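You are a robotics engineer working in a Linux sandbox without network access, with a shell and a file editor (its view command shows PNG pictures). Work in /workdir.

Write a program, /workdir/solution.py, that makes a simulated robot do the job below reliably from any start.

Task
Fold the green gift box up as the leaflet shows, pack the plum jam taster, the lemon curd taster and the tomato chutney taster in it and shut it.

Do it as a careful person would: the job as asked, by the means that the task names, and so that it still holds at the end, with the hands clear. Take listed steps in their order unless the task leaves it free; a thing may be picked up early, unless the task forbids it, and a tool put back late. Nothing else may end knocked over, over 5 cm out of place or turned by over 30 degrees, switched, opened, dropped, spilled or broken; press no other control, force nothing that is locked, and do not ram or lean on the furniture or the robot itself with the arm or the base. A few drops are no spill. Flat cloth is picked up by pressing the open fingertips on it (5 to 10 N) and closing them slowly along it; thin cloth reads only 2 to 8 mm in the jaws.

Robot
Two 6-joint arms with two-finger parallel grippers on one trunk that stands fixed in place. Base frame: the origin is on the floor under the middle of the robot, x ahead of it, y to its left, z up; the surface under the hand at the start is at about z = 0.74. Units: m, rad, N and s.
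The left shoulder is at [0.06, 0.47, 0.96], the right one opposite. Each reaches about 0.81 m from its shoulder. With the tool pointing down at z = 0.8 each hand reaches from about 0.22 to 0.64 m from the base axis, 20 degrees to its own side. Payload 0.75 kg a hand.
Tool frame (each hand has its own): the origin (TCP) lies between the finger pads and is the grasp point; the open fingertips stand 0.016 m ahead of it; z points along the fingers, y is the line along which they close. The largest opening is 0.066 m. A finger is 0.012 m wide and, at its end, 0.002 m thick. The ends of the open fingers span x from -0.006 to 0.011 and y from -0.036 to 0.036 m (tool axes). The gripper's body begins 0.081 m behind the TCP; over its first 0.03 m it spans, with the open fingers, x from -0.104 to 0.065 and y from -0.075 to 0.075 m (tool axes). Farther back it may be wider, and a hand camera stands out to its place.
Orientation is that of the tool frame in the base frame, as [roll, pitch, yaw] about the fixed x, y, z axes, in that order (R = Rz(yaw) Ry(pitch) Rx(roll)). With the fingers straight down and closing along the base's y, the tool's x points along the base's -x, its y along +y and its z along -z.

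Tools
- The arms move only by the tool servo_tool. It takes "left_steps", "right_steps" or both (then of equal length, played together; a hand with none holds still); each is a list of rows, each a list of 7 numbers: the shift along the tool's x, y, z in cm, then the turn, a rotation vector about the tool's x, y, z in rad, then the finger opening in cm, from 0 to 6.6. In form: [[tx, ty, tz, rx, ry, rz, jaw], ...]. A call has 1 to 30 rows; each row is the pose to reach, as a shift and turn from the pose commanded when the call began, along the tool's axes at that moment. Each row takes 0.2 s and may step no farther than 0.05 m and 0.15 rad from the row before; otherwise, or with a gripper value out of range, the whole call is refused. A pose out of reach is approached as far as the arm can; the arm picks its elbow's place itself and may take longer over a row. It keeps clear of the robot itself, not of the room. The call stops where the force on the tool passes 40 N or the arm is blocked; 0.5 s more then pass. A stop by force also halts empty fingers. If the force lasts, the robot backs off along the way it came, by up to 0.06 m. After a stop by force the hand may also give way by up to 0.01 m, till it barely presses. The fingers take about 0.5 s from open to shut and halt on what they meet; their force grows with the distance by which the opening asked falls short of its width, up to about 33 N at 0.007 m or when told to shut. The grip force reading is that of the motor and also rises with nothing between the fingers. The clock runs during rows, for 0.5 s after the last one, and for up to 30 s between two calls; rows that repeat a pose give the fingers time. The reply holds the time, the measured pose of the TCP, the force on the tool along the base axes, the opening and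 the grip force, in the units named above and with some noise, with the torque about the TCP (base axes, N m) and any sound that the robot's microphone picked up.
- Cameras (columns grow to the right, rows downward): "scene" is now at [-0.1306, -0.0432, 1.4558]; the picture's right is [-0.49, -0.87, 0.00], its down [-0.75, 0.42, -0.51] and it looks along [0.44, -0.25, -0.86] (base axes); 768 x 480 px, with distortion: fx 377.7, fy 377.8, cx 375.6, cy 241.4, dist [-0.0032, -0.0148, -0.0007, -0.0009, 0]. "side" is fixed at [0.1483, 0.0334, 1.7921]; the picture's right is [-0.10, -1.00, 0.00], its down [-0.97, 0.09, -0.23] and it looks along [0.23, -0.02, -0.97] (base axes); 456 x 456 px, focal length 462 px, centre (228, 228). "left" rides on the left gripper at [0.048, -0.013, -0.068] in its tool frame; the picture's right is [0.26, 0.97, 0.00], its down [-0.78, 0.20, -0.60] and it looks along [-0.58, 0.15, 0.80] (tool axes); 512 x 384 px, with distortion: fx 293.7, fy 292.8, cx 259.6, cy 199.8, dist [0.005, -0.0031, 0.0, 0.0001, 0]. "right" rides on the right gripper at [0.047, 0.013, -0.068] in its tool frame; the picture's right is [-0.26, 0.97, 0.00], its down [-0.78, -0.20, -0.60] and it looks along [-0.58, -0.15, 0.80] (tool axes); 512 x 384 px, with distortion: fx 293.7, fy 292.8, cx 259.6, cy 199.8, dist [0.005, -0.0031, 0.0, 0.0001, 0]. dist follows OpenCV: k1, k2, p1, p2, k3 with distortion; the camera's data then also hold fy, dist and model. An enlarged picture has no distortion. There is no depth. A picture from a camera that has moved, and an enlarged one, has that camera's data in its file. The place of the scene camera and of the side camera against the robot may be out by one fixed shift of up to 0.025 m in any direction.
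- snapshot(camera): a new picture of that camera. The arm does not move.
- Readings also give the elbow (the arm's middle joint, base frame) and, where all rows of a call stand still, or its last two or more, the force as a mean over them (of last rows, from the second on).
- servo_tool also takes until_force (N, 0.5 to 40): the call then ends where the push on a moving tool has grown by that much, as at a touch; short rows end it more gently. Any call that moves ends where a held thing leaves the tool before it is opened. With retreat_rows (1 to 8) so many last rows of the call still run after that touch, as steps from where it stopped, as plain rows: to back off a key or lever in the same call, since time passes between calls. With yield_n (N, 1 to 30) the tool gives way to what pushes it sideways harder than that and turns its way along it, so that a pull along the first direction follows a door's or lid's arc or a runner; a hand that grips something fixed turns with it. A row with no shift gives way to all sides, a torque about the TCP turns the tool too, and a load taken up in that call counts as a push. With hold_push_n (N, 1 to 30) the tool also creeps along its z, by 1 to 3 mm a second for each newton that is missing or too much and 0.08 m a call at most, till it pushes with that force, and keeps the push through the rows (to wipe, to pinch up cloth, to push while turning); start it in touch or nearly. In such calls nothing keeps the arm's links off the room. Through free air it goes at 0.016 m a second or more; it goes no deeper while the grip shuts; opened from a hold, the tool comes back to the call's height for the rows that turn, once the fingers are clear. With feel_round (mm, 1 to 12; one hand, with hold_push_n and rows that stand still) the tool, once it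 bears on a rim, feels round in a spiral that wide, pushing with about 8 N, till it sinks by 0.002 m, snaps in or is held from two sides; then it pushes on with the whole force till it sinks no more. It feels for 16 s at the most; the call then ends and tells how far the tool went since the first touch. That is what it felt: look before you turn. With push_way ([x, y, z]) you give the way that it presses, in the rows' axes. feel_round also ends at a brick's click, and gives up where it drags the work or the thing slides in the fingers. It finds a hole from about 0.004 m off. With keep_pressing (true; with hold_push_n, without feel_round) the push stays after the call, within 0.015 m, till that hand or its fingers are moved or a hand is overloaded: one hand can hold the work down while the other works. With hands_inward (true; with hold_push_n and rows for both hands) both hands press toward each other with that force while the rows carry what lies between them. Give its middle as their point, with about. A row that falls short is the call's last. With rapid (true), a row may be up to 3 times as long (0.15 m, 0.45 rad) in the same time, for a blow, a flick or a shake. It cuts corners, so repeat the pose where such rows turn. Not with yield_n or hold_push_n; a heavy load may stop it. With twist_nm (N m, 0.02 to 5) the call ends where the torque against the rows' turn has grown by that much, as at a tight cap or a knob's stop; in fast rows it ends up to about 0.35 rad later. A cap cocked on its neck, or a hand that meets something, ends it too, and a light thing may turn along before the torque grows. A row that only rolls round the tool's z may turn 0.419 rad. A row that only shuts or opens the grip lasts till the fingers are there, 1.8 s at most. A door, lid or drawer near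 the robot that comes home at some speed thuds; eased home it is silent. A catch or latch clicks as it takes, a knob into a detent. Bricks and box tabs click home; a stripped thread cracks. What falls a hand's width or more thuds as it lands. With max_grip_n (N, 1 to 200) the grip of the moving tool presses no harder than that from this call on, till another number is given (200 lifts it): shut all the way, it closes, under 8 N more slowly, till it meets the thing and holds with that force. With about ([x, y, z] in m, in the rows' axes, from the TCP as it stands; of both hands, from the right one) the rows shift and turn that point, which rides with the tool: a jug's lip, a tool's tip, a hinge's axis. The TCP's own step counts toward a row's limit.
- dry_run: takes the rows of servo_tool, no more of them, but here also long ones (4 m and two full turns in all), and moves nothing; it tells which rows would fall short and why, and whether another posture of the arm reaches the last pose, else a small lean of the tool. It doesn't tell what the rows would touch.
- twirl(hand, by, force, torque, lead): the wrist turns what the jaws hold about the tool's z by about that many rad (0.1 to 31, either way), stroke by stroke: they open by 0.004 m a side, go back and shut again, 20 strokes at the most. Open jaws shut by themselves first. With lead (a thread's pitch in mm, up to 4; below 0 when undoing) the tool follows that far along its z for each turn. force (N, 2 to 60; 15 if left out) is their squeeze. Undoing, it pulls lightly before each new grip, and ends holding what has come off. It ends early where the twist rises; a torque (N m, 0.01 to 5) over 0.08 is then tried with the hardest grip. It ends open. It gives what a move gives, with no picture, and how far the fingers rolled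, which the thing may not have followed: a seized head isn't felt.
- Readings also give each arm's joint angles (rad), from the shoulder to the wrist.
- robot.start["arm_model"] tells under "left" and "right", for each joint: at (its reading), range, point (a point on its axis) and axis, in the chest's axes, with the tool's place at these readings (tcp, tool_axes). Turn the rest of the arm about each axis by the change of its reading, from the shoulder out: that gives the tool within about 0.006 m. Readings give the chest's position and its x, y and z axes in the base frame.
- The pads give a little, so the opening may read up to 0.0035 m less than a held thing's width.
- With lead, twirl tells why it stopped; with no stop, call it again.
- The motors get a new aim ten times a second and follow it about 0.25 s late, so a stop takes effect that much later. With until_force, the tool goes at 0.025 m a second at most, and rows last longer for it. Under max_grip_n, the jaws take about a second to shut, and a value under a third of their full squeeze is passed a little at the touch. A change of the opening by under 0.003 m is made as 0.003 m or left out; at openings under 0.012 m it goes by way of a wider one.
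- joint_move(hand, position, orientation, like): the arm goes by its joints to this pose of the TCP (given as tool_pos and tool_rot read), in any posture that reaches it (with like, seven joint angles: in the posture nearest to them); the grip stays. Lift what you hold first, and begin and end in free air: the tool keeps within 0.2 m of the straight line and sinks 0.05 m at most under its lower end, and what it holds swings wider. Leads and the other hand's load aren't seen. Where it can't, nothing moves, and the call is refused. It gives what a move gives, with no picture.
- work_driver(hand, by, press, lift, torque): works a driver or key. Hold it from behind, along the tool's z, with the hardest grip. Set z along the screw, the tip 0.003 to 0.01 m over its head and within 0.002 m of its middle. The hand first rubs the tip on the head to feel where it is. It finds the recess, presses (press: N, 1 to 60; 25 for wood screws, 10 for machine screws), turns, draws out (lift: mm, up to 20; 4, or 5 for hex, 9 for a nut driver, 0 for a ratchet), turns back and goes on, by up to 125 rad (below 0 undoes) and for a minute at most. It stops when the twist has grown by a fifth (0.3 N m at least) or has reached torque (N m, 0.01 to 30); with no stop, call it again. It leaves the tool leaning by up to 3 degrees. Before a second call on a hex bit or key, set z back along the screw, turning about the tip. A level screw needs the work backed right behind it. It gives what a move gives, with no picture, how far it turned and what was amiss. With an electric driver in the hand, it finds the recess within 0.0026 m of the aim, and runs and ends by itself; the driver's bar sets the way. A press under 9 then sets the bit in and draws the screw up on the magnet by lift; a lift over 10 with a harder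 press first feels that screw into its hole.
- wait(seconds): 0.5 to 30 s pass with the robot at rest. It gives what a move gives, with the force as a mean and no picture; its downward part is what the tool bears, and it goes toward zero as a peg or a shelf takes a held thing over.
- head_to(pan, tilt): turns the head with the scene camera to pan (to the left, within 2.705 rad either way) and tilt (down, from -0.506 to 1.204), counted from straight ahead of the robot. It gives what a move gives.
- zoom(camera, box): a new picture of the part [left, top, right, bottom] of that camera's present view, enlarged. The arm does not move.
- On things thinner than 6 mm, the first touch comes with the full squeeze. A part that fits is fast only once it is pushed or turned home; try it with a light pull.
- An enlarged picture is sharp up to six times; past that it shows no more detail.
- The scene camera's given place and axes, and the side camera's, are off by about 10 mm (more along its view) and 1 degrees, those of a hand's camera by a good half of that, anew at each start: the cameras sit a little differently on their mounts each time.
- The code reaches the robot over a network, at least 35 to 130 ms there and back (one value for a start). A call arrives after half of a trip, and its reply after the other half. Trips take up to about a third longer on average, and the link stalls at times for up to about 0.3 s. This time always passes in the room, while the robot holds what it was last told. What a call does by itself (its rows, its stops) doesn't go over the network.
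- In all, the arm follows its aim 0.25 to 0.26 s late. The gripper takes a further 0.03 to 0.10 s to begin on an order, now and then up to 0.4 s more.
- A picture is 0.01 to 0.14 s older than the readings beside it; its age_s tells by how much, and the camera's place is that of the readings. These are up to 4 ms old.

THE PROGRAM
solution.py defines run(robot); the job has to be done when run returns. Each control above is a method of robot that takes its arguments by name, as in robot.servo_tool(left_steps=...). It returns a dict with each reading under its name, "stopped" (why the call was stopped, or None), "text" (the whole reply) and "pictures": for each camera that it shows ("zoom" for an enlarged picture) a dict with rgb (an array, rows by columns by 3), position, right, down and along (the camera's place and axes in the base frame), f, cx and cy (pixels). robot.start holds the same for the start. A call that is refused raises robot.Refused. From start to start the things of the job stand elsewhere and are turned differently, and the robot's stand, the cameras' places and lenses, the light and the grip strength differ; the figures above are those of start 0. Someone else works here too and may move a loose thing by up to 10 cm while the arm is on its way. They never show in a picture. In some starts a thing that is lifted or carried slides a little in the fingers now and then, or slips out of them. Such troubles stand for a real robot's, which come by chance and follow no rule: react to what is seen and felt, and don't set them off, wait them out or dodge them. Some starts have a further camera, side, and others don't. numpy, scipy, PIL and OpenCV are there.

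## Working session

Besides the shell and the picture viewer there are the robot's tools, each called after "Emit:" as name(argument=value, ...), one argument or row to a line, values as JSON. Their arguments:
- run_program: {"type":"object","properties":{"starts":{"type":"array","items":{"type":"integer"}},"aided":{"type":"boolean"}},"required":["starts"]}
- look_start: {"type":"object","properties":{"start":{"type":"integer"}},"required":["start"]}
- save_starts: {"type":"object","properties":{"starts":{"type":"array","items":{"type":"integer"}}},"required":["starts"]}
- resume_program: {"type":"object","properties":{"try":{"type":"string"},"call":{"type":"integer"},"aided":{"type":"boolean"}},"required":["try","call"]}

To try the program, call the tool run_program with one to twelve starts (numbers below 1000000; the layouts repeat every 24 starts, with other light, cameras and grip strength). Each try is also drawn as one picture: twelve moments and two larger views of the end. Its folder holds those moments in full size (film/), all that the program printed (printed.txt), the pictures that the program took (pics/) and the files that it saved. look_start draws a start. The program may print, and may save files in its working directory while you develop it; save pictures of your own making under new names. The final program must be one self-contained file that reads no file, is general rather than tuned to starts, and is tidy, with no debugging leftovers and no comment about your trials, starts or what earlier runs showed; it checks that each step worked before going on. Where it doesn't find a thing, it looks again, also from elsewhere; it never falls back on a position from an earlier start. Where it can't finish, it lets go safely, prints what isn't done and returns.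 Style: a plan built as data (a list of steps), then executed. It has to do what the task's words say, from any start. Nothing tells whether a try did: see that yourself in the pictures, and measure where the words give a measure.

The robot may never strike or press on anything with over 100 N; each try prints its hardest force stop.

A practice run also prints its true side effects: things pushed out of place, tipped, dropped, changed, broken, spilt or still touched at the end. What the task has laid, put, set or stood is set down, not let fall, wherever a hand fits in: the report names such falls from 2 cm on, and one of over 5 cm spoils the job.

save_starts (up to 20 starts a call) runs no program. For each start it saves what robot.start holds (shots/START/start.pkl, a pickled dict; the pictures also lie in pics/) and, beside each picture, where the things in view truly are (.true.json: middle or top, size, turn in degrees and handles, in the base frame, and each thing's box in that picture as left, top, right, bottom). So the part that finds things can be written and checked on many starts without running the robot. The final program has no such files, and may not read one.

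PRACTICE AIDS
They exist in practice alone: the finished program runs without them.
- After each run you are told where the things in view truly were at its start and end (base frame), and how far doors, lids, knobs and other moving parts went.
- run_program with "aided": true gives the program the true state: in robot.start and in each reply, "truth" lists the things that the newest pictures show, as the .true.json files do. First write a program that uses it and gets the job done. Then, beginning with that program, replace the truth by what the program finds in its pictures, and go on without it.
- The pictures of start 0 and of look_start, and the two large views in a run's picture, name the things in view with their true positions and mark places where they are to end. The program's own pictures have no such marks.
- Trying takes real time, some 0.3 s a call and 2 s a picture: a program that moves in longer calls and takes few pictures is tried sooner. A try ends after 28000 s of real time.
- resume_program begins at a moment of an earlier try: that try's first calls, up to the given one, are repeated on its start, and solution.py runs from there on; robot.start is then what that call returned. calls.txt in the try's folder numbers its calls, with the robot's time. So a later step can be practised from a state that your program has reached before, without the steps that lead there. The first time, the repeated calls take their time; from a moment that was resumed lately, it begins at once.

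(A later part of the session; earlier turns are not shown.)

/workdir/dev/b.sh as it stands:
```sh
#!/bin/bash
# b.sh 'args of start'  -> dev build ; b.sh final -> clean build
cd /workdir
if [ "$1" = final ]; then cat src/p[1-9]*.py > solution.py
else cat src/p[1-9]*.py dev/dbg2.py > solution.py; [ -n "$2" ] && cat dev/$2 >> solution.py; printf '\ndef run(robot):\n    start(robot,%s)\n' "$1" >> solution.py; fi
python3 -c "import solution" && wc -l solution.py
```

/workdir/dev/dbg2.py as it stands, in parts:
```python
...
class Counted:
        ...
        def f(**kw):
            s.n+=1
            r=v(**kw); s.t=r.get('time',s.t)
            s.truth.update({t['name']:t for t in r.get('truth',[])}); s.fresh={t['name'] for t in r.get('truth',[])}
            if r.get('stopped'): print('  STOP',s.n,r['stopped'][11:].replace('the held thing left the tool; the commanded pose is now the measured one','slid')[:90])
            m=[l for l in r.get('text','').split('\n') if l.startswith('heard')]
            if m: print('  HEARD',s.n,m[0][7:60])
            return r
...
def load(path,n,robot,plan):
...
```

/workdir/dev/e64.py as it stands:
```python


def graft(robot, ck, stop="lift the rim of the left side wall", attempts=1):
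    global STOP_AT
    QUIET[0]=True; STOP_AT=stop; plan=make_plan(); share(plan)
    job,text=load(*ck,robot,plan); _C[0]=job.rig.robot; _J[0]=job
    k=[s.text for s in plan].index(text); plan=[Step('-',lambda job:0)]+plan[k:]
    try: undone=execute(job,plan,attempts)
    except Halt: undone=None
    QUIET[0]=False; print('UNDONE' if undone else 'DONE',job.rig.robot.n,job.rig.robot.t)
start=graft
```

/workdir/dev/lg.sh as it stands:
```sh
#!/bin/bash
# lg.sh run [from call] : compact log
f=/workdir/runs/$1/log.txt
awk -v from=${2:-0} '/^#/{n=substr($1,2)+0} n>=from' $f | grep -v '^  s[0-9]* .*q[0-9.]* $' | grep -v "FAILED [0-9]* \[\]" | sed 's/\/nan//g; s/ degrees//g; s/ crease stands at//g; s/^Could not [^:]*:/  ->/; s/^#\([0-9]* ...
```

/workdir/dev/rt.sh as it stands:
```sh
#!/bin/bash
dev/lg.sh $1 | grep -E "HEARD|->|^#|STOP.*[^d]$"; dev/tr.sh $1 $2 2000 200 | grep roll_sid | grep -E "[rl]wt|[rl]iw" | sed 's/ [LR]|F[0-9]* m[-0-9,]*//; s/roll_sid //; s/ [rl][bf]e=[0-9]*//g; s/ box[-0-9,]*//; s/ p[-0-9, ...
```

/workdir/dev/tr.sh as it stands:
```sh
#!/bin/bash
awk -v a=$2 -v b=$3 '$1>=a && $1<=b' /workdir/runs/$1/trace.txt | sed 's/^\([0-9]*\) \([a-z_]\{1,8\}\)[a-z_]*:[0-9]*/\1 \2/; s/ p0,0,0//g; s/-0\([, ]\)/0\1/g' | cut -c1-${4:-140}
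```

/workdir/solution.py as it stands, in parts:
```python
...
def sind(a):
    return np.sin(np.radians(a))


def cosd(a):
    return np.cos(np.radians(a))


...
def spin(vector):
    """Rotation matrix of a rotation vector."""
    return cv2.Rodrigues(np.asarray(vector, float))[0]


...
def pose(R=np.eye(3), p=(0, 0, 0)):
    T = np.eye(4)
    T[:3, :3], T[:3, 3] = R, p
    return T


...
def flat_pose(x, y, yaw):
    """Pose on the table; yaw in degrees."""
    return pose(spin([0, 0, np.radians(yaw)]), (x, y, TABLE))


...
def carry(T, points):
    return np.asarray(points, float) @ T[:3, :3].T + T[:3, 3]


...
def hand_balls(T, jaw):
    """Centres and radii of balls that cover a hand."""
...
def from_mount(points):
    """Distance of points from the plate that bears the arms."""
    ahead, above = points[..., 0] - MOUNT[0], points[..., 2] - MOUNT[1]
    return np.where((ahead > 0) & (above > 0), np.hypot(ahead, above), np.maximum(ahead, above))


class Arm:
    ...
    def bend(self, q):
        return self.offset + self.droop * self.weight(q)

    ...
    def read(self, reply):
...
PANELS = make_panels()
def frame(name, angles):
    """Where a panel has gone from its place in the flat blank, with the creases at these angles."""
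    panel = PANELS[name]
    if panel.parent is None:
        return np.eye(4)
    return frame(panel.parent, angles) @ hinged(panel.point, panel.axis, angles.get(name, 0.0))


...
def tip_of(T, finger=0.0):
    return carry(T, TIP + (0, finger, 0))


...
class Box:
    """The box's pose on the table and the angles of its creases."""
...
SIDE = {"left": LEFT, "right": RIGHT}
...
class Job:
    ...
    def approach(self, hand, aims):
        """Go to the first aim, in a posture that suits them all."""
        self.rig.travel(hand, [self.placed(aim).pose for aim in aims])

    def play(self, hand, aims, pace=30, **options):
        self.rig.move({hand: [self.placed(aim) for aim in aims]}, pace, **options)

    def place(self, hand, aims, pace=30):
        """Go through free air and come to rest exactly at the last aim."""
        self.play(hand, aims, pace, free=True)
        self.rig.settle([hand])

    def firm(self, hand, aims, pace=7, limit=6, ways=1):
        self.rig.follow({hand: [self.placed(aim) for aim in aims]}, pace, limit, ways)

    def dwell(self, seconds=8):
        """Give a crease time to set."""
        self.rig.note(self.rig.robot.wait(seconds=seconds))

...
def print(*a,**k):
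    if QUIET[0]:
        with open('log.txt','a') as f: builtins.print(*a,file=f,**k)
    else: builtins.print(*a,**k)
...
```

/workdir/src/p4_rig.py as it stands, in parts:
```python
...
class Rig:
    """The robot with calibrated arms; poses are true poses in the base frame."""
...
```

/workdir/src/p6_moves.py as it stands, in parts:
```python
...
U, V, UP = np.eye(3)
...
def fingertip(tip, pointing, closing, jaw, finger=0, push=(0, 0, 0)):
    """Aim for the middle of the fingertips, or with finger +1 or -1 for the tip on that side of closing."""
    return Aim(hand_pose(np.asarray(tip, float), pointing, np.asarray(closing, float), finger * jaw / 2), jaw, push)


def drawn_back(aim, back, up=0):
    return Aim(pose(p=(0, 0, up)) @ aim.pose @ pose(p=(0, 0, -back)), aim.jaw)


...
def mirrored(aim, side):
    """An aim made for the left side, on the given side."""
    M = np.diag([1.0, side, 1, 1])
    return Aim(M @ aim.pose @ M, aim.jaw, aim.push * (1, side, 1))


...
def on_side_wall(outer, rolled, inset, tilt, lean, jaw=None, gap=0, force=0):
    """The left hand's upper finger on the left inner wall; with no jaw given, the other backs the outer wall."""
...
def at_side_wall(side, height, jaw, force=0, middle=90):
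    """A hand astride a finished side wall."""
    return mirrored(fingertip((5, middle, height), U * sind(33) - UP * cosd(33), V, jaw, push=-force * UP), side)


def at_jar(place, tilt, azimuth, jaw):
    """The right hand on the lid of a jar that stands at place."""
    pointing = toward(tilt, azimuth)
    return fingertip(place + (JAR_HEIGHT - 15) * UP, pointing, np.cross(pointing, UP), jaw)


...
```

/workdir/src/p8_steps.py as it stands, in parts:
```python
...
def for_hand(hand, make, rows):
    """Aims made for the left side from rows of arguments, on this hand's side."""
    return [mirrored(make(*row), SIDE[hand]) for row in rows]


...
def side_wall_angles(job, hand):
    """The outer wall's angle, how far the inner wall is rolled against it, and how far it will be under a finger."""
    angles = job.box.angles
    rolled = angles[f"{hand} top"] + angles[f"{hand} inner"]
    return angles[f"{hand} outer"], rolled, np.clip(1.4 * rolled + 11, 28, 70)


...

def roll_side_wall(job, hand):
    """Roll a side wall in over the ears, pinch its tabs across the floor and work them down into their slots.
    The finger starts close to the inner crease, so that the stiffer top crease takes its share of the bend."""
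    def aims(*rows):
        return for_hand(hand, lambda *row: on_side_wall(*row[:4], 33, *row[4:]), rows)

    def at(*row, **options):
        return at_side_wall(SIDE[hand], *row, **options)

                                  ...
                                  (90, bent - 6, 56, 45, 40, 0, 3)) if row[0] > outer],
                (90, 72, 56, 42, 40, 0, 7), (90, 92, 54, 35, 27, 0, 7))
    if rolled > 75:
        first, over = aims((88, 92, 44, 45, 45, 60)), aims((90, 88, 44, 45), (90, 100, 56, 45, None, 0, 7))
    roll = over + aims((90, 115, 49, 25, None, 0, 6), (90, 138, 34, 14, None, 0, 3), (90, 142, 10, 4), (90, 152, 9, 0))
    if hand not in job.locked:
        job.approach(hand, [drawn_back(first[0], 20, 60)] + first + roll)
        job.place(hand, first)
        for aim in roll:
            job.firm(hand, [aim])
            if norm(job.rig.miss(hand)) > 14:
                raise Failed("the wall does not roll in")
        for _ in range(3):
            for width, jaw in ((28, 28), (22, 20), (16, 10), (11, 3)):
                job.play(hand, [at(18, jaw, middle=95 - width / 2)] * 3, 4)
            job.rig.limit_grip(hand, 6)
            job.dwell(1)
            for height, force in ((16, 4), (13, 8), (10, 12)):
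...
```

Emit:
resume_program(
  try="115_start145",
  call=665,
  aided=true,
)

```text
start 145: the program ran to its end; ended at 1177 s after 97 calls; force stops 0; side effects: none; picture: runs/116_start145/film.png
truly, at the start (base frame, m): green gift box middle [0.363, 0.147, 0.741], turned -58.0 degrees; plum jam taster middle [0.5, -0.157, 0.764], turned 157.0 degrees; green gift box inside top [0.367, 0.149, 0.743], turned -58.0 degrees; lemon curd taster middle [0.475, -0.215, 0.764], turned 157.0 degrees; tomato chutney taster middle [0.45, -0.273, 0.764], turned 157.0 degrees; green gift box front wall middle [0.288, 0.101, 0.741], turned to 0.0 degrees (shut 90.0, open 0.0); green gift box right front ear middle [0.349, 0.003, 0.741], turned to -0.0 degrees (shut 90.0, open 0.0); taster tray middle [0.475, -0.215, 0.746], turned 157.0 degrees; green gift box right outer wall middle [0.429, 0.04, 0.741], turned to -0.0 degrees (shut 90.0, open 0.0); green gift box left front ear middle [0.228, 0.199, 0.741], turned to -0.0 degrees (shut 90.0, open 0.0); green gift box back wall middle [0.439, 0.194, 0.741], turned to -0.0 degrees (shut 90.0, open 0.0); green gift box right wall top middle [0.448, 0.009, 0.741], turned to 0.0 degrees (shut 90.0, open 0.0); green gift box left outer wall middle [0.297, 0.254, 0.741], turned to -0.0 degrees (shut 90.0, open 0.0); green gift box right back ear middle [0.498, 0.095, 0.741], turned to 0.0 degrees (shut 90.0, open 0.0); green gift box right inner wall middle [0.466, -0.021, 0.741], turned to 0.0 degrees (shut 90.0, open 0.0); green gift box left wall top middle [0.278, 0.285, 0.741], turned to 0.0 degrees (shut 90.0, open 0.0)
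truly, at the end (base frame, m): green gift box middle [0.313, 0.119, 0.741], turned -92.0 degrees; plum jam taster middle [0.5, -0.157, 0.764], turned 157.0 degrees; green gift box inside top [0.317, 0.119, 0.743], turned -92.0 degrees; lemon curd taster middle [0.475, -0.215, 0.764], turned 157.0 degrees; tomato chutney taster middle [0.45, -0.273, 0.764], turned 157.0 degrees; green gift box left lid wing middle [0.402, 0.222, 0.858], turned to 1.2 degrees (shut 90.0, open 0.0); green gift box left inner wall middle [0.319, 0.316, 0.743], turned to 0.0 degrees (shut 90.0, open 0.0); green gift box left wall top middle [0.318, 0.281, 0.742], turned to 0.7 degrees (shut 90.0, open 0.0); green gift box left back ear middle [0.356, 0.208, 0.778], turned to 89.2 degrees (shut 90.0, open 0.0); green gift box left outer wall middle [0.317, 0.245, 0.742], turned to 0.5 degrees (shut 90.0, open 0.0); green gift box left front ear middle [0.283, 0.209, 0.773], turned to 92.5 degrees (shut 90.0, open 0.0); green gift box tuck flap middle [0.419, 0.116, 0.939], turned to -0.0 degrees (shut 90.0, open 0.0); green gift box lid middle [0.399, 0.116, 0.858], turned to 0.8 degrees (shut 90.0, open 0.0)
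truly, parts that move: green gift box front wall turns from 90 (shut) to 0 (open) degrees: 0 at the start, 0 to 88.3 on the way, 88 at the end; green gift box right front ear turns from 90 (shut) to 0 (open) degrees: -0 at the start, -0 to 92.8 on the way, 89.6 at the end; green gift box right outer wall turns from 90 (shut) to 0 (open) degrees: -0 at the start, -0 to 90.5 on the way, 50.8 at the end; green gift box left front ear turns from 90 (shut) to 0 (open) degrees: -0 at the start, -0 to 92.7 on the way, 92.5 at the end; green gift box back wall turns from 90 (shut) to 0 (open) degrees: -0 at the start, -0 to 86.7 on the way, 75.4 at the end; green gift box right wall top turns from 90 (shut) to 0 (open) degrees: 0 at the start, 0 to 60.8 on the way, 33.9 at the end; green gift box left outer wall turns from 90 (shut) to 0 (open) degrees: -0 at the start, -0 to 0.5 on the way, 0.5 at the end; green gift box right back ear turns from 90 (shut) to 0 (open) degrees: 0 at the start, 0 to 91.6 on the way, 86.8 at the end
UNDONE 712 1176.4
```

```bash
cd /workdir; dev/lg.sh 116_start145 | grep -E "HEARD|->"; dev/tr.sh 116_start145 615 680 200 | grep roll_sid | sed 's/ [LR]|F[0-9]* m[-0-9,]*//; s/roll_sid //; s/ [rl][bf]e=[0-9]*//g; s/ box[-0-9,]*//' | head -26
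```

```text
  -> right outer 49, right top 87, right inner 27.
626 R[-9,-619,302] m3.7,456.4,-177.1 F1,1,1 w3 rwt=34 riw=80 row=50
627 R[5,-149,57] m-0.1,0.3,1.0 F-1,-2,0 w45
628 R[5,-149,57] m1.5,1.5,0.8 F0,1,1 w45
629 R[5,-149,57] m0.7,-0.6,-0.5 F1,3,-3 w45
630 R[5,-149,57] m-0.4,0.7,0.4 F0,3,-1 w45
631 R[5,-83,62] m2.3,-1.3,-1.6 F-1,-5,1 w34 row=89
632 R[5,-83,62] m0.8,-0.9,-1.7 p-1,-2,2 F0,-3,0 w34
633 R[5,-83,62] m-0.2,0.1,-1.4 p-2,-3,3 F1,-4,1 w34
634 R[5,-89,65] m-2.0,-0.1,-5.4 p0,-1,-7 F1,1,2 w16 rwt=14 riw=124
637 R[5,-89,65] m-2.1,-0.4,-5.0 p0,-1,-7 F2,7,2 w16
638 R[5,-89,65] m-2.2,-1.1,-5.1 p-2,-5,-3 F3,8,-1 w16
639 R[5,-89,65] m-2.3,-1.2,-5.1 p-2,-5,-2 F3,8,-2 w16 rwt=9
640 R[5,-89,65] m-2.4,-1.6,-4.9 p-2,-5,-2 F3,9,-2 w15
641 R[5,-85,62] m0.4,-4.9,-1.7 p0,-3,-5 F-2,-2,7 w22 rwt=25 riw=106 row=86
642 R[5,-85,62] m1.1,-3.3,-2.8 p2,2,-8 F-1,-3,4 w22
643 R[5,-85,62] m1.1,-2.4,-3.7 p2,3,-7 F-1,-2,4 w21 rwt=28
644 R[5,-85,62] m1.1,-2.4,-3.8 p2,2,-5 F1,-3,2 w21
645 R[5,-81,46] m3.5,-6.0,-2.6 p0,-2,-2 F-1,-3,3 w29 rwt=36 riw=116 row=89
646 R[5,-81,46] m3.9,-2.3,-0.5 p0,0,-2 F0,-2,2 w28 riw=108
647 R[5,-81,46] m2.9,-1.8,-1.0 p0,0,-2 F0,-3,1 w28
648 R[5,-81,46] m0.4,-0.3,-0.9 p-1,-1,-1 F1,-3,2 w29
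649 R[5,-74,28] m1.9,0.9,1.7 F-2,-5,1 w42 rwt=34
650 R[5,-74,28] m2.1,0.8,1.3 p0,-1,0 F1,0,2 w42
651 R[5,-74,28] m-0.1,0.5,0.6 p-1,-1,0 F0,-3,1 w41 riw=110
652 R[5,-78,23] m0.8,1.3,1.9 F-1,-4,2 w34 rwt=36 riw=116
653 R[5,-78,23] m0.7,1.6,1.4 p0,0,-1 F-1,-2,4 w34
```

```bash
cd /workdir && python3 - <<'E'
p='src/p6_moves.py'; s=open(p).read()
if 'def across_wall_top' not in s:
    s=s.replace('''def at_jar(place''','''def across_wall_top(side, height, gap=0, force=0):
    """One fingertip flat across the top of an upright side wall, the other lower down against its outside."""
    rising = V * sind(15) + UP * cosd(15)
    pointing = U * sind(33) - rising * cosd(33)
    closing = spin(pointing * np.radians(65)) @ np.cross(rising, U)
    return mirrored(fingertip((12, 88 + gap, height), pointing, closing, 44, -1, -force * rising), side)


def at_jar(place''')
    open(p,'w').write(s)
p='src/p8_steps.py'; s=open(p).read()
a=s.index('def roll_side_wall'); b=s.index('        for aim in roll:\n')
new='''def flatten_wall_top(job, hand, afterwards):
    """Stand a wall up that has sprung open again and press its top crease square, so that its tabs reach down."""
    def at(*row):
        return across_wall_top(SIDE[hand], *row)

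    job.approach(hand, [drawn_back(at(68, 62), 20, 60), at(68, 62), at(80), at(69)] + afterwards)
    job.place(hand, [at(68, 62)])
    job.firm(hand, [at(80)], limit=3)
    job.play(hand, [at(74, 0, 4), at(72, 0, 12), at(69, 0, 22)], 2)
    job.dwell()
    job.play(hand, [at(72), at(79)], 4)


def roll_side_wall(job, hand):
    """Roll a side wall in over the ears, pinch its tabs across the floor and work them down into their slots.
    The finger starts close to the inner crease, so that the stiffer top crease takes its share of the bend."""
    def aims(*rows):
        return for_hand(hand, lambda *row: on_side_wall(*row[:4], 33, *row[4:]), rows)

    def at(*row, **options):
        return at_side_wall(SIDE[hand], *row, **options)

    (outer, rolled, bent), clicks = side_wall_angles(job, hand), job.rig.clicks
    first = aims((min(outer - 3, 80), min(rolled, 45), 26, 45, 30, 14))
    over = aims(*[row for row in ((58, bent - 12, 30, 45, 35), (76, bent - 12, 53, 45, 40),
                                  (90, bent - 6, 55, 45, 40, 0, 3)) if row[0] > outer],
                (90, 72, 55, 42, 40, 0, 7), (90, 92, 53, 35, 27, 0, 7), (90, 115, 48, 25, None, 0, 6))
    down = aims((90, 138, 34, 14, None, 0, 3), (90, 142, 10, 4), (90, 152, 9, 0))
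    if hand not in job.locked:
        if rolled > 75:
            roll = aims((90, 88, 44, 35), (90, 115, 40, 25)) + down
            flatten_wall_top(job, hand, roll)
        else:
            roll = over + down
            job.approach(hand, [drawn_back(first[0], 20, 60)] + first + roll)
            job.place(hand, first)
'''
open(p,'w').write(s[:a]+new+s[b:])
E
dev/b.sh 'ck=("115_start145",615)' e64.py; python3 - <<'E'
import sys; sys.path.insert(0,'/workdir')
from solution import *
for side in (1,-1):
    a=across_wall_top(side,74); print(side,tip_of(a.pose,22),tip_of(a.pose,-22),np.round(a.pose[:3,0],2).tolist())
E
```

```text
2367 solution.py
1 [ 45.4 111.6  90.2] [12. 88. 74.] [-0.35, 0.82, -0.46]
-1 [ 12. -88.  74.] [  45.4 -111.6   90.2] [-0.35, -0.82, -0.46]
```

```bash
cd /workdir && sed -i 's/spin(pointing \* np.radians(65)) @ np.cross(rising, U)/spin(pointing * np.radians(-65)) @ np.cross(rising, U)/' src/p6_moves.py && dev/b.sh 'ck=("115_start145",615)' e64.py; python3 - <<'E'
import sys; sys.path.insert(0,'/workdir')
from solution import *
for side in (1,-1):
    a=across_wall_top(side,74); print(side,tip_of(a.pose,22),tip_of(a.pose,-22),np.round(a.pose[:3,0],2).tolist())
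E
```

```text
2367 solution.py
1 [-21.4 100.3  48.2] [12. 88. 74.] [-0.35, -0.93, 0.01]
-1 [ 12. -88.  74.] [ -21.4 -100.3   48.2] [-0.35, 0.93, 0.01]
```

Emit:
resume_program(
  try="115_start145",
  call=665,
  aided=true,
)

```text
start 145: the program ran to its end; ended at 1101 s after 30 calls; force stops 0; side effects: none; picture: runs/117_start145/film.png
truly, at the start (base frame, m): green gift box middle [0.363, 0.147, 0.741], turned -58.0 degrees; plum jam taster middle [0.5, -0.157, 0.764], turned 157.0 degrees; green gift box inside top [0.367, 0.149, 0.743], turned -58.0 degrees; lemon curd taster middle [0.475, -0.215, 0.764], turned 157.0 degrees; tomato chutney taster middle [0.45, -0.273, 0.764], turned 157.0 degrees; green gift box front wall middle [0.288, 0.101, 0.741], turned to 0.0 degrees (shut 90.0, open 0.0); green gift box right front ear middle [0.349, 0.003, 0.741], turned to -0.0 degrees (shut 90.0, open 0.0); taster tray middle [0.475, -0.215, 0.746], turned 157.0 degrees; green gift box right outer wall middle [0.429, 0.04, 0.741], turned to -0.0 degrees (shut 90.0, open 0.0); green gift box left front ear middle [0.228, 0.199, 0.741], turned to -0.0 degrees (shut 90.0, open 0.0); green gift box back wall middle [0.439, 0.194, 0.741], turned to -0.0 degrees (shut 90.0, open 0.0); green gift box right wall top middle [0.448, 0.009, 0.741], turned to 0.0 degrees (shut 90.0, open 0.0); green gift box left outer wall middle [0.297, 0.254, 0.741], turned to -0.0 degrees (shut 90.0, open 0.0); green gift box right back ear middle [0.498, 0.095, 0.741], turned to 0.0 degrees (shut 90.0, open 0.0); green gift box right inner wall middle [0.466, -0.021, 0.741], turned to 0.0 degrees (shut 90.0, open 0.0); green gift box left wall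 top middle [0.278, 0.285, 0.741], turned to 0.0 degrees (shut 90.0, open 0.0)
truly, at the end (base frame, m): green gift box middle [0.315, 0.124, 0.741], turned -90.0 degrees; plum jam taster middle [0.5, -0.157, 0.764], turned 157.0 degrees; green gift box inside top [0.319, 0.124, 0.743], turned -90.0 degrees; lemon curd taster middle [0.475, -0.215, 0.764], turned 157.0 degrees; tomato chutney taster middle [0.45, -0.273, 0.764], turned 157.0 degrees; green gift box left lid wing middle [0.401, 0.23, 0.858], turned to 1.2 degrees (shut 90.0, open 0.0); green gift box left inner wall middle [0.317, 0.322, 0.743], turned to 0.0 degrees (shut 90.0, open 0.0); green gift box left wall top middle [0.316, 0.286, 0.742], turned to 0.7 degrees (shut 90.0, open 0.0); green gift box left back ear middle [0.356, 0.214, 0.778], turned to 89.2 degrees (shut 90.0, open 0.0); green gift box left outer wall middle [0.316, 0.25, 0.742], turned to 0.4 degrees (shut 90.0, open 0.0); green gift box left front ear middle [0.283, 0.214, 0.774], turned to 92.5 degrees (shut 90.0, open 0.0); green gift box tuck flap middle [0.419, 0.124, 0.939], turned to -0.0 degrees (shut 90.0, open 0.0); green gift box lid middle [0.4, 0.124, 0.858], turned to 1.2 degrees (shut 90.0, open 0.0)
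truly, parts that move: green gift box front wall turns from 90 (shut) to 0 (open) degrees: 0 at the start, 0 to 88.2 on the way, 88 at the end; green gift box right front ear turns from 90 (shut) to 0 (open) degrees: -0 at the start, -0 to 90.1 on the way, 90.1 at the end; green gift box right outer wall turns from 90 (shut) to 0 (open) degrees: -0 at the start, -0 to 88.4 on the way, 87.9 at the end; green gift box left front ear turns from 90 (shut) to 0 (open) degrees: -0 at the start, -0 to 92.6 on the way, 92.5 at the end; green gift box back wall turns from 90 (shut) to 0 (open) degrees: -0 at the start, -0 to 85.8 on the way, 75.6 at the end; green gift box right wall top turns from 90 (shut) to 0 (open) degrees: 0 at the start, 0 to 39.4 on the way, 33.9 at the end; green gift box left outer wall turns from 90 (shut) to 0 (open) degrees: -0 at the start, -0 to 0.5 on the way, 0.4 at the end; green gift box right back ear turns from 90 (shut) to 0 (open) degrees: 0 at the start, 0 to 89.3 on the way, 86.7 at the end
UNDONE 645 1100.8
```

```bash
cd /workdir; d=$(ls runs | sort -V | tail -1); echo $d; dev/lg.sh $d | grep -E "HEARD|->"; dev/tr.sh $d 615 680 200 | grep -E "roll_sid|flatten" | sed 's/ [LR]|F[0-9]* m[-0-9,]*//; s/roll_sid //; s/ [rl][bf]e=[0-9]*//g' | grep -E "flatten|rwt|riw" | head -24
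```

```text
117_start145
  -> wall does not roll in.
626 flatten_ R[-9,-619,302] m-7.1,451.3,-179.3 F-1,-4,0 w3 box-10,4,2,0 rwt=34 riw=80 row=50
627 flatten_ R[-5,-156,55] m-0.4,1.0,0.2 F-1,-3,2 w44 box-10,4,2,0
628 flatten_ R[-5,-156,55] m0.1,1.4,0.5 F1,3,-2 w44 box-10,4,2,0
629 flatten_ R[-5,-156,55] m0.1,1.4,0.4 F1,3,-3 w44 box-10,4,2,0
630 flatten_ R[-5,-156,55] m0.0,0.1,0.1 F1,4,-1 w44 box-11,4,2,0
631 flatten_ R[-5,-94,67] m1.3,-2.5,-1.7 F-1,-6,2 w45 box-11,5,2,-1 row=84
632 flatten_ R[-5,-94,67] m0.6,-1.0,-1.5 p0,1,0 F-1,-6,2 w45 box-11,5,2,-1
633 flatten_ R[-5,-94,56] m-2.5,0.8,1.8 p0,6,-21 F4,-2,14 w45 box-12,5,1,-1 rwt=38 row=86
634 flatten_ R[-5,-94,56] m-2.7,1.0,1.8 p0,6,-21 F3,-2,14 w45 box-12,6,1,-1
635 flatten_ R[-5,-94,66] m4.8,1.6,12.7 F-1,-1,-4 w45 box-12,6,6,-1 t5 bw=86 rwt=34 row=88
```

```bash
cd /workdir && sed -i 's/np.radians(-65)/np.radians(-70)/; s/(12, 88 + gap, height)/(12, 86.5 + gap, height)/' src/p6_moves.py && dev/b.sh 'ck=("115_start145",615)' e64.py
```

```text
2367 solution.py
```

Emit:
resume_program(
  try="115_start145",
  call=665,
  aided=true,
)

```text
start 145: the program ran to its end; ended at 1104 s after 34 calls; force stops 0; side effects: none; picture: runs/118_start145/film.png
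truly, at the start (base frame, m): green gift box middle [0.363, 0.147, 0.741], turned -58.0 degrees; plum jam taster middle [0.5, -0.157, 0.764], turned 157.0 degrees; green gift box inside top [0.367, 0.149, 0.743], turned -58.0 degrees; lemon curd taster middle [0.475, -0.215, 0.764], turned 157.0 degrees; tomato chutney taster middle [0.45, -0.273, 0.764], turned 157.0 degrees; green gift box front wall middle [0.288, 0.101, 0.741], turned to 0.0 degrees (shut 90.0, open 0.0); green gift box right front ear middle [0.349, 0.003, 0.741], turned to -0.0 degrees (shut 90.0, open 0.0); taster tray middle [0.475, -0.215, 0.746], turned 157.0 degrees; green gift box right outer wall middle [0.429, 0.04, 0.741], turned to -0.0 degrees (shut 90.0, open 0.0); green gift box left front ear middle [0.228, 0.199, 0.741], turned to -0.0 degrees (shut 90.0, open 0.0); green gift box back wall middle [0.439, 0.194, 0.741], turned to -0.0 degrees (shut 90.0, open 0.0); green gift box right wall top middle [0.448, 0.009, 0.741], turned to 0.0 degrees (shut 90.0, open 0.0); green gift box left outer wall middle [0.297, 0.254, 0.741], turned to -0.0 degrees (shut 90.0, open 0.0); green gift box right back ear middle [0.498, 0.095, 0.741], turned to 0.0 degrees (shut 90.0, open 0.0); green gift box right inner wall middle [0.466, -0.021, 0.741], turned to 0.0 degrees (shut 90.0, open 0.0); green gift box left wall top middle [0.278, 0.285, 0.741], turned to 0.0 degrees (shut 90.0, open 0.0)
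truly, at the end (base frame, m): green gift box middle [0.312, 0.125, 0.741], turned -89.0 degrees; plum jam taster middle [0.5, -0.157, 0.764], turned 157.0 degrees; green gift box inside top [0.316, 0.125, 0.743], turned -89.0 degrees; lemon curd taster middle [0.475, -0.215, 0.764], turned 157.0 degrees; tomato chutney taster middle [0.45, -0.273, 0.764], turned 157.0 degrees; green gift box left lid wing middle [0.396, 0.232, 0.858], turned to 1.2 degrees (shut 90.0, open 0.0); green gift box left inner wall middle [0.31, 0.322, 0.743], turned to 0.0 degrees (shut 90.0, open 0.0); green gift box left wall top middle [0.31, 0.287, 0.742], turned to 0.7 degrees (shut 90.0, open 0.0); green gift box left back ear middle [0.351, 0.215, 0.778], turned to 89.2 degrees (shut 90.0, open 0.0); green gift box tuck flap middle [0.418, 0.126, 0.939], turned to -0.0 degrees (shut 90.0, open 0.0); green gift box left outer wall middle [0.311, 0.251, 0.742], turned to 0.5 degrees (shut 90.0, open 0.0); green gift box left front ear middle [0.279, 0.213, 0.774], turned to 92.5 degrees (shut 90.0, open 0.0); green gift box lid middle [0.398, 0.126, 0.858], turned to 0.9 degrees (shut 90.0, open 0.0)
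truly, parts that move: green gift box front wall turns from 90 (shut) to 0 (open) degrees: 0 at the start, 0 to 88.2 on the way, 88 at the end; green gift box right front ear turns from 90 (shut) to 0 (open) degrees: -0 at the start, -0 to 91.8 on the way, 91.8 at the end; green gift box right outer wall turns from 90 (shut) to 0 (open) degrees: -0 at the start, -0 to 90.4 on the way, 51.8 at the end; green gift box left front ear turns from 90 (shut) to 0 (open) degrees: -0 at the start, -0 to 92.6 on the way, 92.5 at the end; green gift box back wall turns from 90 (shut) to 0 (open) degrees: -0 at the start, -0 to 76 on the way, 75.5 at the end; green gift box right wall top turns from 90 (shut) to 0 (open) degrees: 0 at the start, 0 to 38 on the way, 34 at the end; green gift box left outer wall turns from 90 (shut) to 0 (open) degrees: -0 at the start, -0 to 0.5 on the way, 0.5 at the end; green gift box right back ear turns from 90 (shut) to 0 (open) degrees: 0 at the start, 0 to 92.6 on the way, 86.7 at the end
UNDONE 649 1104.2
```

```bash
cd /workdir; d=$(ls runs | sort -V | tail -1); echo $d; dev/lg.sh $d | grep -E "HEARD|->"; dev/tr.sh $d 630 680 200 | grep -E "roll_sid|flatten" | sed 's/ [LR]|F[0-9]* m[-0-9,]*//; s/roll_sid //; s/ [rl][bf]e=[0-9]*//g' | grep -E "flatten|rwt|riw" | head -20
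```

```text
118_start145
  -> wall does not roll in.
632 flatten_ R[-10,-619,302] m-4.1,460.4,-174.0 F0,1,2 w3 box-11,5,2,0 bw=76 rwt=34 riw=80 row=50
633 flatten_ R[-5,-153,55] m-0.6,1.0,-1.0 F-1,-2,1 w44 box-11,5,2,-0
634 flatten_ R[-5,-153,55] m0.3,0.2,-0.8 F0,1,-2 w44 box-11,5,2,-0
635 flatten_ R[-5,-91,67] m2.4,-2.7,-1.2 F-2,-7,2 w45 box-11,5,2,0 riw=78 row=90
636 flatten_ R[-5,-91,67] m0.9,-1.5,-1.0 p0,1,0 F-2,-7,1 w45 box-12,6,2,-1
637 flatten_ R[-5,-91,56] m-1.7,-0.5,1.6 p0,6,-21 F4,-5,12 w45 box-12,7,1,-1 rwt=37
638 flatten_ R[-5,-91,56] m-1.9,-0.3,1.6 p0,6,-21 F2,-5,12 w45 box-12,7,1,-1
639 flatten_ R[-5,-91,66] m9.8,2.6,19.5 F0,-1,-1 w44 box-12,7,2,-1 rwt=34
640 R[5,-83,65] m9.6,3.3,20.3 F1,3,-2 w30 box-12,7,2,-1 riw=80 row=52
```

```bash
cd /workdir && cat >> dev/e64.py <<'E'
_n3=Rig.note
def _n4(rig,reply):
    if isinstance(rig.robot,Counted) and any(f.name=='flatten_wall_top' for f in traceback.extract_stack()):
        print('  T',rig.robot.n,np.round(rig.arms['right'].want,2).tolist(),[l for l in reply['text'].split('\n') if not re.match(r'(left_|right_|chest|time|head|truth)',l)])
        if traceback.extract_stack()[-2].name=='dwell': rig.robot.zoom(camera='scene',box=[250,170,506,330])
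    return _n3(rig,reply)
Rig.note=_n4
E
dev/b.sh 'ck=("115_start145",615)' e64.py; sed -n '/def lead/,/def learn/p;/def stiffness/,/def [a-z]*(self/p' src/p1_base.py | head -50
```

```text
2374 solution.py
    def lead(self, q, slip, push):
        """How far the joints' aims must lie beyond q to get there and to press with push (N)."""
        T, axes, points = self.chain(q)
        pressing = np.cross(axes, carry(T, TIP) - points) @ push / 1000
        weight = self.weight(q)
        sag = -np.array([0, 2.7, 3.1, 8, 8, 0]) * 1e-3 * weight
        load = np.abs(weight - pressing)
        friction = 1e-3 * (np.array([4.5, 1.0, 1.0, 3.0, 2.0, 4.5]) + np.array([1.5, 1.6, 2.3, 3, 3, 0]) * load)
        learnt = self.learnt[0] * (1 - slip) / 2 + self.learnt[1] * (1 + slip) / 2
        return sag + friction * slip + learnt + pressing / STIFFNESS

    def unloaded(self):
        """The aim with which the arm stays where it is and presses on nothing."""
        return self.chain(self.q + self.lead(self.q, 0, np.zeros(3)))[0]

    def stiffness(self):
    def stiffness(self):
        """Force on the fingertips for each mm that they give way."""
        """Force on the fingertips for each mm that they give way."""
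        T, axes, points = self.chain(self.q)
        T, axes, points = self.chain(self.q)
        levers = np.cross(axes, carry(T, TIP) - points)
        levers = np.cross(axes, carry(T, TIP) - points)
        return 1000 * inv(levers.T @ (levers / STIFFNESS[:, None]))
        return 1000 * inv(levers.T @ (levers / STIFFNESS[:, None]))


    def learn(self, before):
    def learn(self, before):
```

Emit:
resume_program(
  try="115_start145",
  call=665,
  aided=true,
)

```text
start 145: the program ran to its end; ended at 1104 s after 34 calls; force stops 0; side effects: none; picture: runs/119_start145/film.png
truly, at the start (base frame, m): green gift box middle [0.363, 0.147, 0.741], turned -58.0 degrees; plum jam taster middle [0.5, -0.157, 0.764], turned 157.0 degrees; green gift box inside top [0.367, 0.149, 0.743], turned -58.0 degrees; lemon curd taster middle [0.475, -0.215, 0.764], turned 157.0 degrees; tomato chutney taster middle [0.45, -0.273, 0.764], turned 157.0 degrees; green gift box front wall middle [0.288, 0.101, 0.741], turned to 0.0 degrees (shut 90.0, open 0.0); green gift box right front ear middle [0.349, 0.003, 0.741], turned to -0.0 degrees (shut 90.0, open 0.0); taster tray middle [0.475, -0.215, 0.746], turned 157.0 degrees; green gift box right outer wall middle [0.429, 0.04, 0.741], turned to -0.0 degrees (shut 90.0, open 0.0); green gift box left front ear middle [0.228, 0.199, 0.741], turned to -0.0 degrees (shut 90.0, open 0.0); green gift box back wall middle [0.439, 0.194, 0.741], turned to -0.0 degrees (shut 90.0, open 0.0); green gift box right wall top middle [0.448, 0.009, 0.741], turned to 0.0 degrees (shut 90.0, open 0.0); green gift box left outer wall middle [0.297, 0.254, 0.741], turned to -0.0 degrees (shut 90.0,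 open 0.0); green gift box right back ear middle [0.498, 0.095, 0.741], turned to 0.0 degrees (shut 90.0, open 0.0); green gift box right inner wall middle [0.466, -0.021, 0.741], turned to 0.0 degrees (shut 90.0, open 0.0); green gift box left wall top middle [0.278, 0.285, 0.741], turned to 0.0 degrees (shut 90.0, open 0.0)
truly, at the end (base frame, m): green gift box middle [0.312, 0.127, 0.741], turned -90.0 degrees; plum jam taster middle [0.5, -0.157, 0.764], turned 157.0 degrees; green gift box inside top [0.316, 0.127, 0.743], turned -90.0 degrees; lemon curd taster middle [0.475, -0.215, 0.764], turned 157.0 degrees; tomato chutney taster middle [0.45, -0.273, 0.764], turned 157.0 degrees; green gift box left lid wing middle [0.398, 0.233, 0.858], turned to 1.2 degrees (shut 90.0, open 0.0); green gift box left inner wall middle [0.313, 0.324, 0.743], turned to 0.0 degrees (shut 90.0, open 0.0); green gift box left wall top middle [0.313, 0.289, 0.742], turned to 0.7 degrees (shut 90.0, open 0.0); green gift box left back ear middle [0.352, 0.217, 0.778], turned to 89.2 degrees (shut 90.0, open 0.0); green gift box left outer wall middle [0.312, 0.253, 0.742], turned to 0.4 degrees (shut 90.0, open 0.0); green gift box tuck flap middle [0.417, 0.127, 0.939], turned to -0.0 degrees (shut 90.0, open 0.0); green gift box left front ear middle [0.28, 0.216, 0.774], turned to 92.6 degrees (shut 90.0, open 0.0); green gift box lid middle [0.397, 0.127, 0.858], turned to 0.9 degrees (shut 90.0, open 0.0)
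truly, parts that move: green gift box front wall turns from 90 (shut) to 0 (open) degrees: 0 at the start, 0 to 88.2 on the way, 87.9 at the end; green gift box right front ear turns from 90 (shut) to 0 (open) degrees: -0 at the start, -0 to 94.1 on the way, 92.8 at the end; green gift box right outer wall turns from 90 (shut) to 0 (open) degrees: -0 at the start, -0 to 90.5 on the way, 51.8 at the end; green gift box left front ear turns from 90 (shut) to 0 (open) degrees: -0 at the start, -0 to 92.6 on the way, 92.6 at the end; green gift box back wall turns from 90 (shut) to 0 (open) degrees: -0 at the start, -0 to 82.6 on the way, 75.5 at the end; green gift box right wall top turns from 90 (shut) to 0 (open) degrees: 0 at the start, 0 to 35 on the way, 34 at the end; green gift box left outer wall turns from 90 (shut) to 0 (open) degrees: -0 at the start, -0 to 0.4 on the way, 0.4 at the end; green gift box right back ear turns from 90 (shut) to 0 (open) degrees: 0 at the start, 0 to 91.7 on the way, 84.2 at the end
UNDONE 649 1103.7
```

```bash
cd /workdir && d=$(ls runs | sort -V | tail -1); grep "  T " runs/$d/log.txt | tail -5 | cut -c1-420; ls runs/$d/pics | grep png | tr '\n' ' '; python3 - <<E
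import cv2,glob,numpy as np,json
for f in sorted(glob.glob('runs/$d/pics/*zoom.png')):
    j=json.load(open(f[:-4]+'.json'))
    if abs(j['f']/377.7-3)<0.12: cv2.imwrite('dev/j.png',np.clip(255*(cv2.imread(f)/255.)**0.55,0,255).astype(np.uint8)); print(f)
E
```

```text
  T 634 [1.29, 0.66, 1.54, 2.34, -0.68, 0.04] ["right joints allow a turn about the tool's z of: [2.967, -2.967]"]
  T 635 [1.29, 0.66, 1.54, 2.34, -0.68, 0.04] ["right joints allow a turn about the tool's z of: [2.967, -2.967]"]
  T 636 [1.29, 0.68, 1.54, 2.32, -0.67, 0.07] ["right hand out of reach, approached as far as the arm can: row 6 (row 6: the arm would meet the robot's body; short by 0.006 m and 0.017 rad)", "right joints allow a turn about the tool's z of: [0.175, -2.967]"]
  T 637 [1.29, 0.68, 1.54, 2.32, -0.67, 0.07] []
  T 639 [1.29, 0.66, 1.54, 2.34, -0.68, 0.04] ["right joints allow a turn about the tool's z of: [2.967, -2.967]"]
727_zoom.png 728_zoom.png 730_zoom.png 738_zoom.png 750_zoom.png 762_zoom.png runs/119_start145/pics/730_zoom.png
runs/119_start145/pics/750_zoom.png
runs/119_start145/pics/762_zoom.png
```

```bash
cd /workdir && python3 - <<'E'
p='src/p6_moves.py'; s=open(p).read()
a=s.index('def across_wall_top'); b=s.index('def at_jar(place')
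s=s[:a]+'''def across_wall_top(side, height, gap=0, force=0):
    """One fingertip flat across the top of an upright side wall, the other lower down against its outside."""
    rising = V * sind(13) + UP * cosd(13)
    pointing = U * sind(20) - rising * cosd(20)
    closing = spin(pointing * np.radians(-76.5)) @ np.cross(rising, U)
    return mirrored(fingertip((25, 86.5 + gap, height), pointing, closing, 58, -1, -force * rising), side)


'''+s[b:]
open(p,'w').write(s)
E
dev/b.sh 'ck=("115_start145",615)' e64.py; python3 - <<'E'
import sys; sys.path.insert(0,'/workdir')
from solution import *
B=flat_pose(325,120,0)
for side in (1,-1):
    a=across_wall_top(side,58); box=Box(B,{k:0. for k in PANELS}|{'back':87,'front':88})
    c,r=hand_balls(B@a.pose,a.jaw)
    w=np.array([carry(B@frame(n,box.angles),(*p,0)) for n in ('left wing','right wing','lid') for p in PANELS[n].outline])
    print(side,tip_of(a.pose,29),tip_of(a.pose,-29),round(np.min(from_mount(c)-r)),round(np.min(cKDTree(w).query(c)[0]-r)))
E
```

```text
2374 solution.py
1 [-28.   95.4  36.2] [25.  86.5 58. ] 45 29
-1 [ 25.  -86.5  58. ] [-28.  -95.4  36.2] 45 29
```

Emit:
resume_program(
  try="115_start145",
  call=665,
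  aided=true,
)

```text
start 145: the program ran to its end; ended at 1184 s after 93 calls; force stops 0; side effects: none; picture: runs/120_start145/film.png
truly, at the start (base frame, m): green gift box middle [0.363, 0.147, 0.741], turned -58.0 degrees; plum jam taster middle [0.5, -0.157, 0.764], turned 157.0 degrees; green gift box inside top [0.367, 0.149, 0.743], turned -58.0 degrees; lemon curd taster middle [0.475, -0.215, 0.764], turned 157.0 degrees; tomato chutney taster middle [0.45, -0.273, 0.764], turned 157.0 degrees; green gift box front wall middle [0.288, 0.101, 0.741], turned to 0.0 degrees (shut 90.0, open 0.0); green gift box right front ear middle [0.349, 0.003, 0.741], turned to -0.0 degrees (shut 90.0, open 0.0); taster tray middle [0.475, -0.215, 0.746], turned 157.0 degrees; green gift box right outer wall middle [0.429, 0.04, 0.741], turned to -0.0 degrees (shut 90.0, open 0.0); green gift box left front ear middle [0.228, 0.199, 0.741], turned to -0.0 degrees (shut 90.0, open 0.0); green gift box back wall middle [0.439, 0.194, 0.741], turned to -0.0 degrees (shut 90.0, open 0.0); green gift box right wall top middle [0.448, 0.009, 0.741], turned to 0.0 degrees (shut 90.0, open 0.0); green gift box left outer wall middle [0.297, 0.254, 0.741], turned to -0.0 degrees (shut 90.0, open 0.0); green gift box right back ear middle [0.498, 0.095, 0.741], turned to 0.0 degrees (shut 90.0, open 0.0); green gift box right inner wall middle [0.466, -0.021, 0.741], turned to 0.0 degrees (shut 90.0, open 0.0); green gift box left wall top middle [0.278, 0.285, 0.741], turned to 0.0 degrees (shut 90.0, open 0.0)
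truly, at the end (base frame, m): green gift box middle [0.319, 0.124, 0.741], turned -91.0 degrees; plum jam taster middle [0.5, -0.157, 0.764], turned 157.0 degrees; green gift box inside top [0.323, 0.124, 0.743], turned -91.0 degrees; lemon curd taster middle [0.475, -0.215, 0.764], turned 157.0 degrees; tomato chutney taster middle [0.45, -0.273, 0.764], turned 157.0 degrees; green gift box left lid wing middle [0.406, 0.229, 0.858], turned to 1.2 degrees (shut 90.0, open 0.0); green gift box left inner wall middle [0.323, 0.321, 0.742], turned to 0.0 degrees (shut 90.0, open 0.0); green gift box left wall top middle [0.323, 0.286, 0.742], turned to 0.7 degrees (shut 90.0, open 0.0); green gift box left back ear middle [0.361, 0.214, 0.778], turned to 89.1 degrees (shut 90.0, open 0.0); green gift box left outer wall middle [0.322, 0.25, 0.742], turned to 0.2 degrees (shut 90.0, open 0.0); green gift box left front ear middle [0.289, 0.214, 0.773], turned to 92.5 degrees (shut 90.0, open 0.0); green gift box tuck flap middle [0.423, 0.122, 0.939], turned to -0.0 degrees (shut 90.0, open 0.0); green gift box lid middle [0.404, 0.123, 0.858], turned to 1.3 degrees (shut 90.0, open 0.0)
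truly, parts that move: green gift box front wall turns from 90 (shut) to 0 (open) degrees: 0 at the start, 0 to 88.2 on the way, 88 at the end; green gift box right front ear turns from 90 (shut) to 0 (open) degrees: -0 at the start, -0 to 93.9 on the way, 89.5 at the end; green gift box right outer wall turns from 90 (shut) to 0 (open) degrees: -0 at the start, -0 to 90.5 on the way, 50.7 at the end; green gift box left front ear turns from 90 (shut) to 0 (open) degrees: -0 at the start, -0 to 92.6 on the way, 92.5 at the end; green gift box back wall turns from 90 (shut) to 0 (open) degrees: -0 at the start, -0 to 86.1 on the way, 75.6 at the end; green gift box right wall top turns from 90 (shut) to 0 (open) degrees: 0 at the start, 0 to 60.7 on the way, 33.9 at the end; green gift box left outer wall turns from 90 (shut) to 0 (open) degrees: -0 at the start, -0 to 0.4 on the way, 0.2 at the end; green gift box right back ear turns from 90 (shut) to 0 (open) degrees: 0 at the start, 0 to 90.7 on the way, 86.8 at the end
UNDONE 708 1184.2
```

```bash
cd /workdir; d=$(ls runs | sort -V | tail -1); echo $d; dev/lg.sh $d | grep -E "HEARD|->|out of reach"; dev/tr.sh $d 630 680 200 | grep -E "roll_sid|flatten" | sed 's/ [LR]|F[0-9]* m[-0-9,]*//; s/roll_sid //; s/ [rl][bf]e=[0-9]*//g' | grep -E "flatten|rwt|riw" | head -20
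```

```text
120_start145
  -> right outer 49, right top 87, right inner 28.
```

```bash
cd /workdir && d=120_start145; dev/tr.sh $d 626 642 200 | sed 's/ [LR]|F[0-9]* m[-0-9,]*//; s/ [rl][bf]e=[0-9]*//g'; grep "  T " runs/$d/log.txt | grep -c "out of reach"; ls runs/$d/pics | grep png | tr '\n' ' '; f=$(ls runs/$d/pics/*zoom.png | sed -n 4p); python3 -c "
import cv2,numpy as np; cv2.imwrite('dev/j.png',np.clip(255*(cv2.imread('$f')/255.)**0.55,0,255).astype(np.uint8))"
```

```text
626 _n4:2370 R[-9,-619,302] m-0.3,455.2,-176.5 F-2,-3,0 w3 box-10,4,2,0 rwt=34 riw=80 row=50
627 _n4:2370 R[-1,-153,57] m-0.9,0.7,1.1 F0,1,1 w58 box-10,4,2,0
628 _n4:2370 R[-1,-153,57] m0.4,0.4,-0.6 F0,1,2 w58 box-10,4,2,0
629 _n4:2370 R[-1,-91,69] m1.5,-2.9,-1.9 F-2,-8,1 w58 box-11,5,1,0 row=90
630 _n4:2370 R[-1,-91,69] m1.0,-2.0,-1.9 p0,1,1 F-3,-8,2 w59 box-11,5,2,-1
631 _n4:2370 R[-1,-91,69] m-0.3,-1.2,-1.7 p0,1,1 F-2,-8,1 w59 box-12,6,2,-1
632 _n4:2370 R[-1,-91,69] m-0.8,-0.9,-1.6 p0,1,2 F-3,-8,2 w59 box-12,6,2,-1
633 _n4:2370 R[-1,-91,58] m-2.1,0.0,2.2 p0,5,-21 F3,-7,23 w59 box-12,7,1,-1 rwt=36
635 _n4:2370 R[-1,-91,58] m-2.2,0.2,2.0 p0,5,-21 F2,-7,24 w59 box-12,7,1,-1
636 _n4:2370 R[-1,-91,68] m-0.5,-0.5,-0.5 F0,-1,-2 w58 box-12,7,2,-1 rwt=34
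637 _n4:2370 R[5,-83,65] m-2.5,-0.1,-1.6 F0,3,-2 w29 box-12,7,2,-1 row=88
638 _n4:2370 R[5,-83,65] m-0.1,-0.9,-0.6 p1,1,0 F1,3,-2 w29 box-12,7,2,-1
639 _n4:2370 R[5,-81,56] m2.8,-0.8,1.1 F-2,-5,2 w29 box-12,7,1,-1 rwt=36 riw=86
640 _n4:2370 R[5,-81,56] m2.7,-1.1,-0.2 p0,0,0 F0,-4,2 w29 box-12,7,1,-1 riw=88
641 _n4:2370 R[5,-81,56] m2.1,-0.9,-0.3 p-1,-1,0 F0,-3,2 w30 box-12,7,2,-1
642 _n4:2370 R[5,-81,56] m1.0,0.2,-0.2 p-2,-1,1 F1,-4,1 w30 box-12,7,1,-1
0
727_zoom.png 728_zoom.png 730_zoom.png 737_zoom.png 747_zoom.png 819_zoom.png 822_zoom.png 
```

View /workdir/dev/j.png

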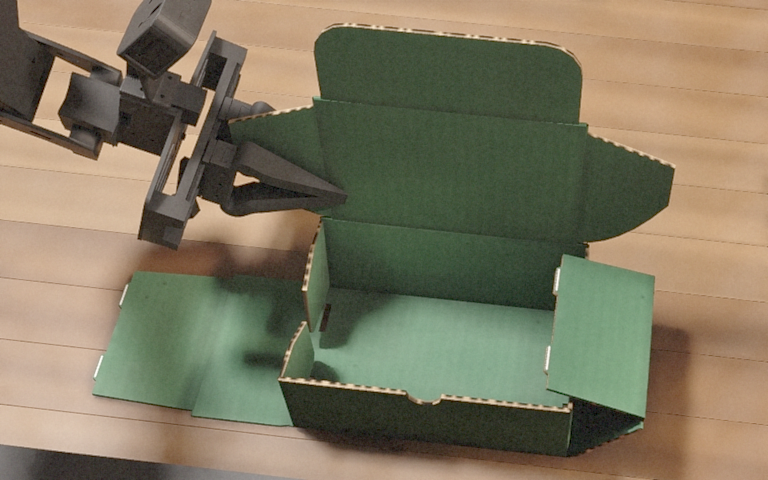

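```bash
cd /workdir && python3 -c "
import cv2,numpy as np; im=cv2.imread('runs/120_start145/pics/747_zoom.png'); cv2.imwrite('dev/j.png',cv2.resize(np.clip(255*(im[120:480,280:768]/255.)**0.5,0,255).astype(np.uint8),None,fx=1.6,fy=1.6))"
```

```text
(no output)
```

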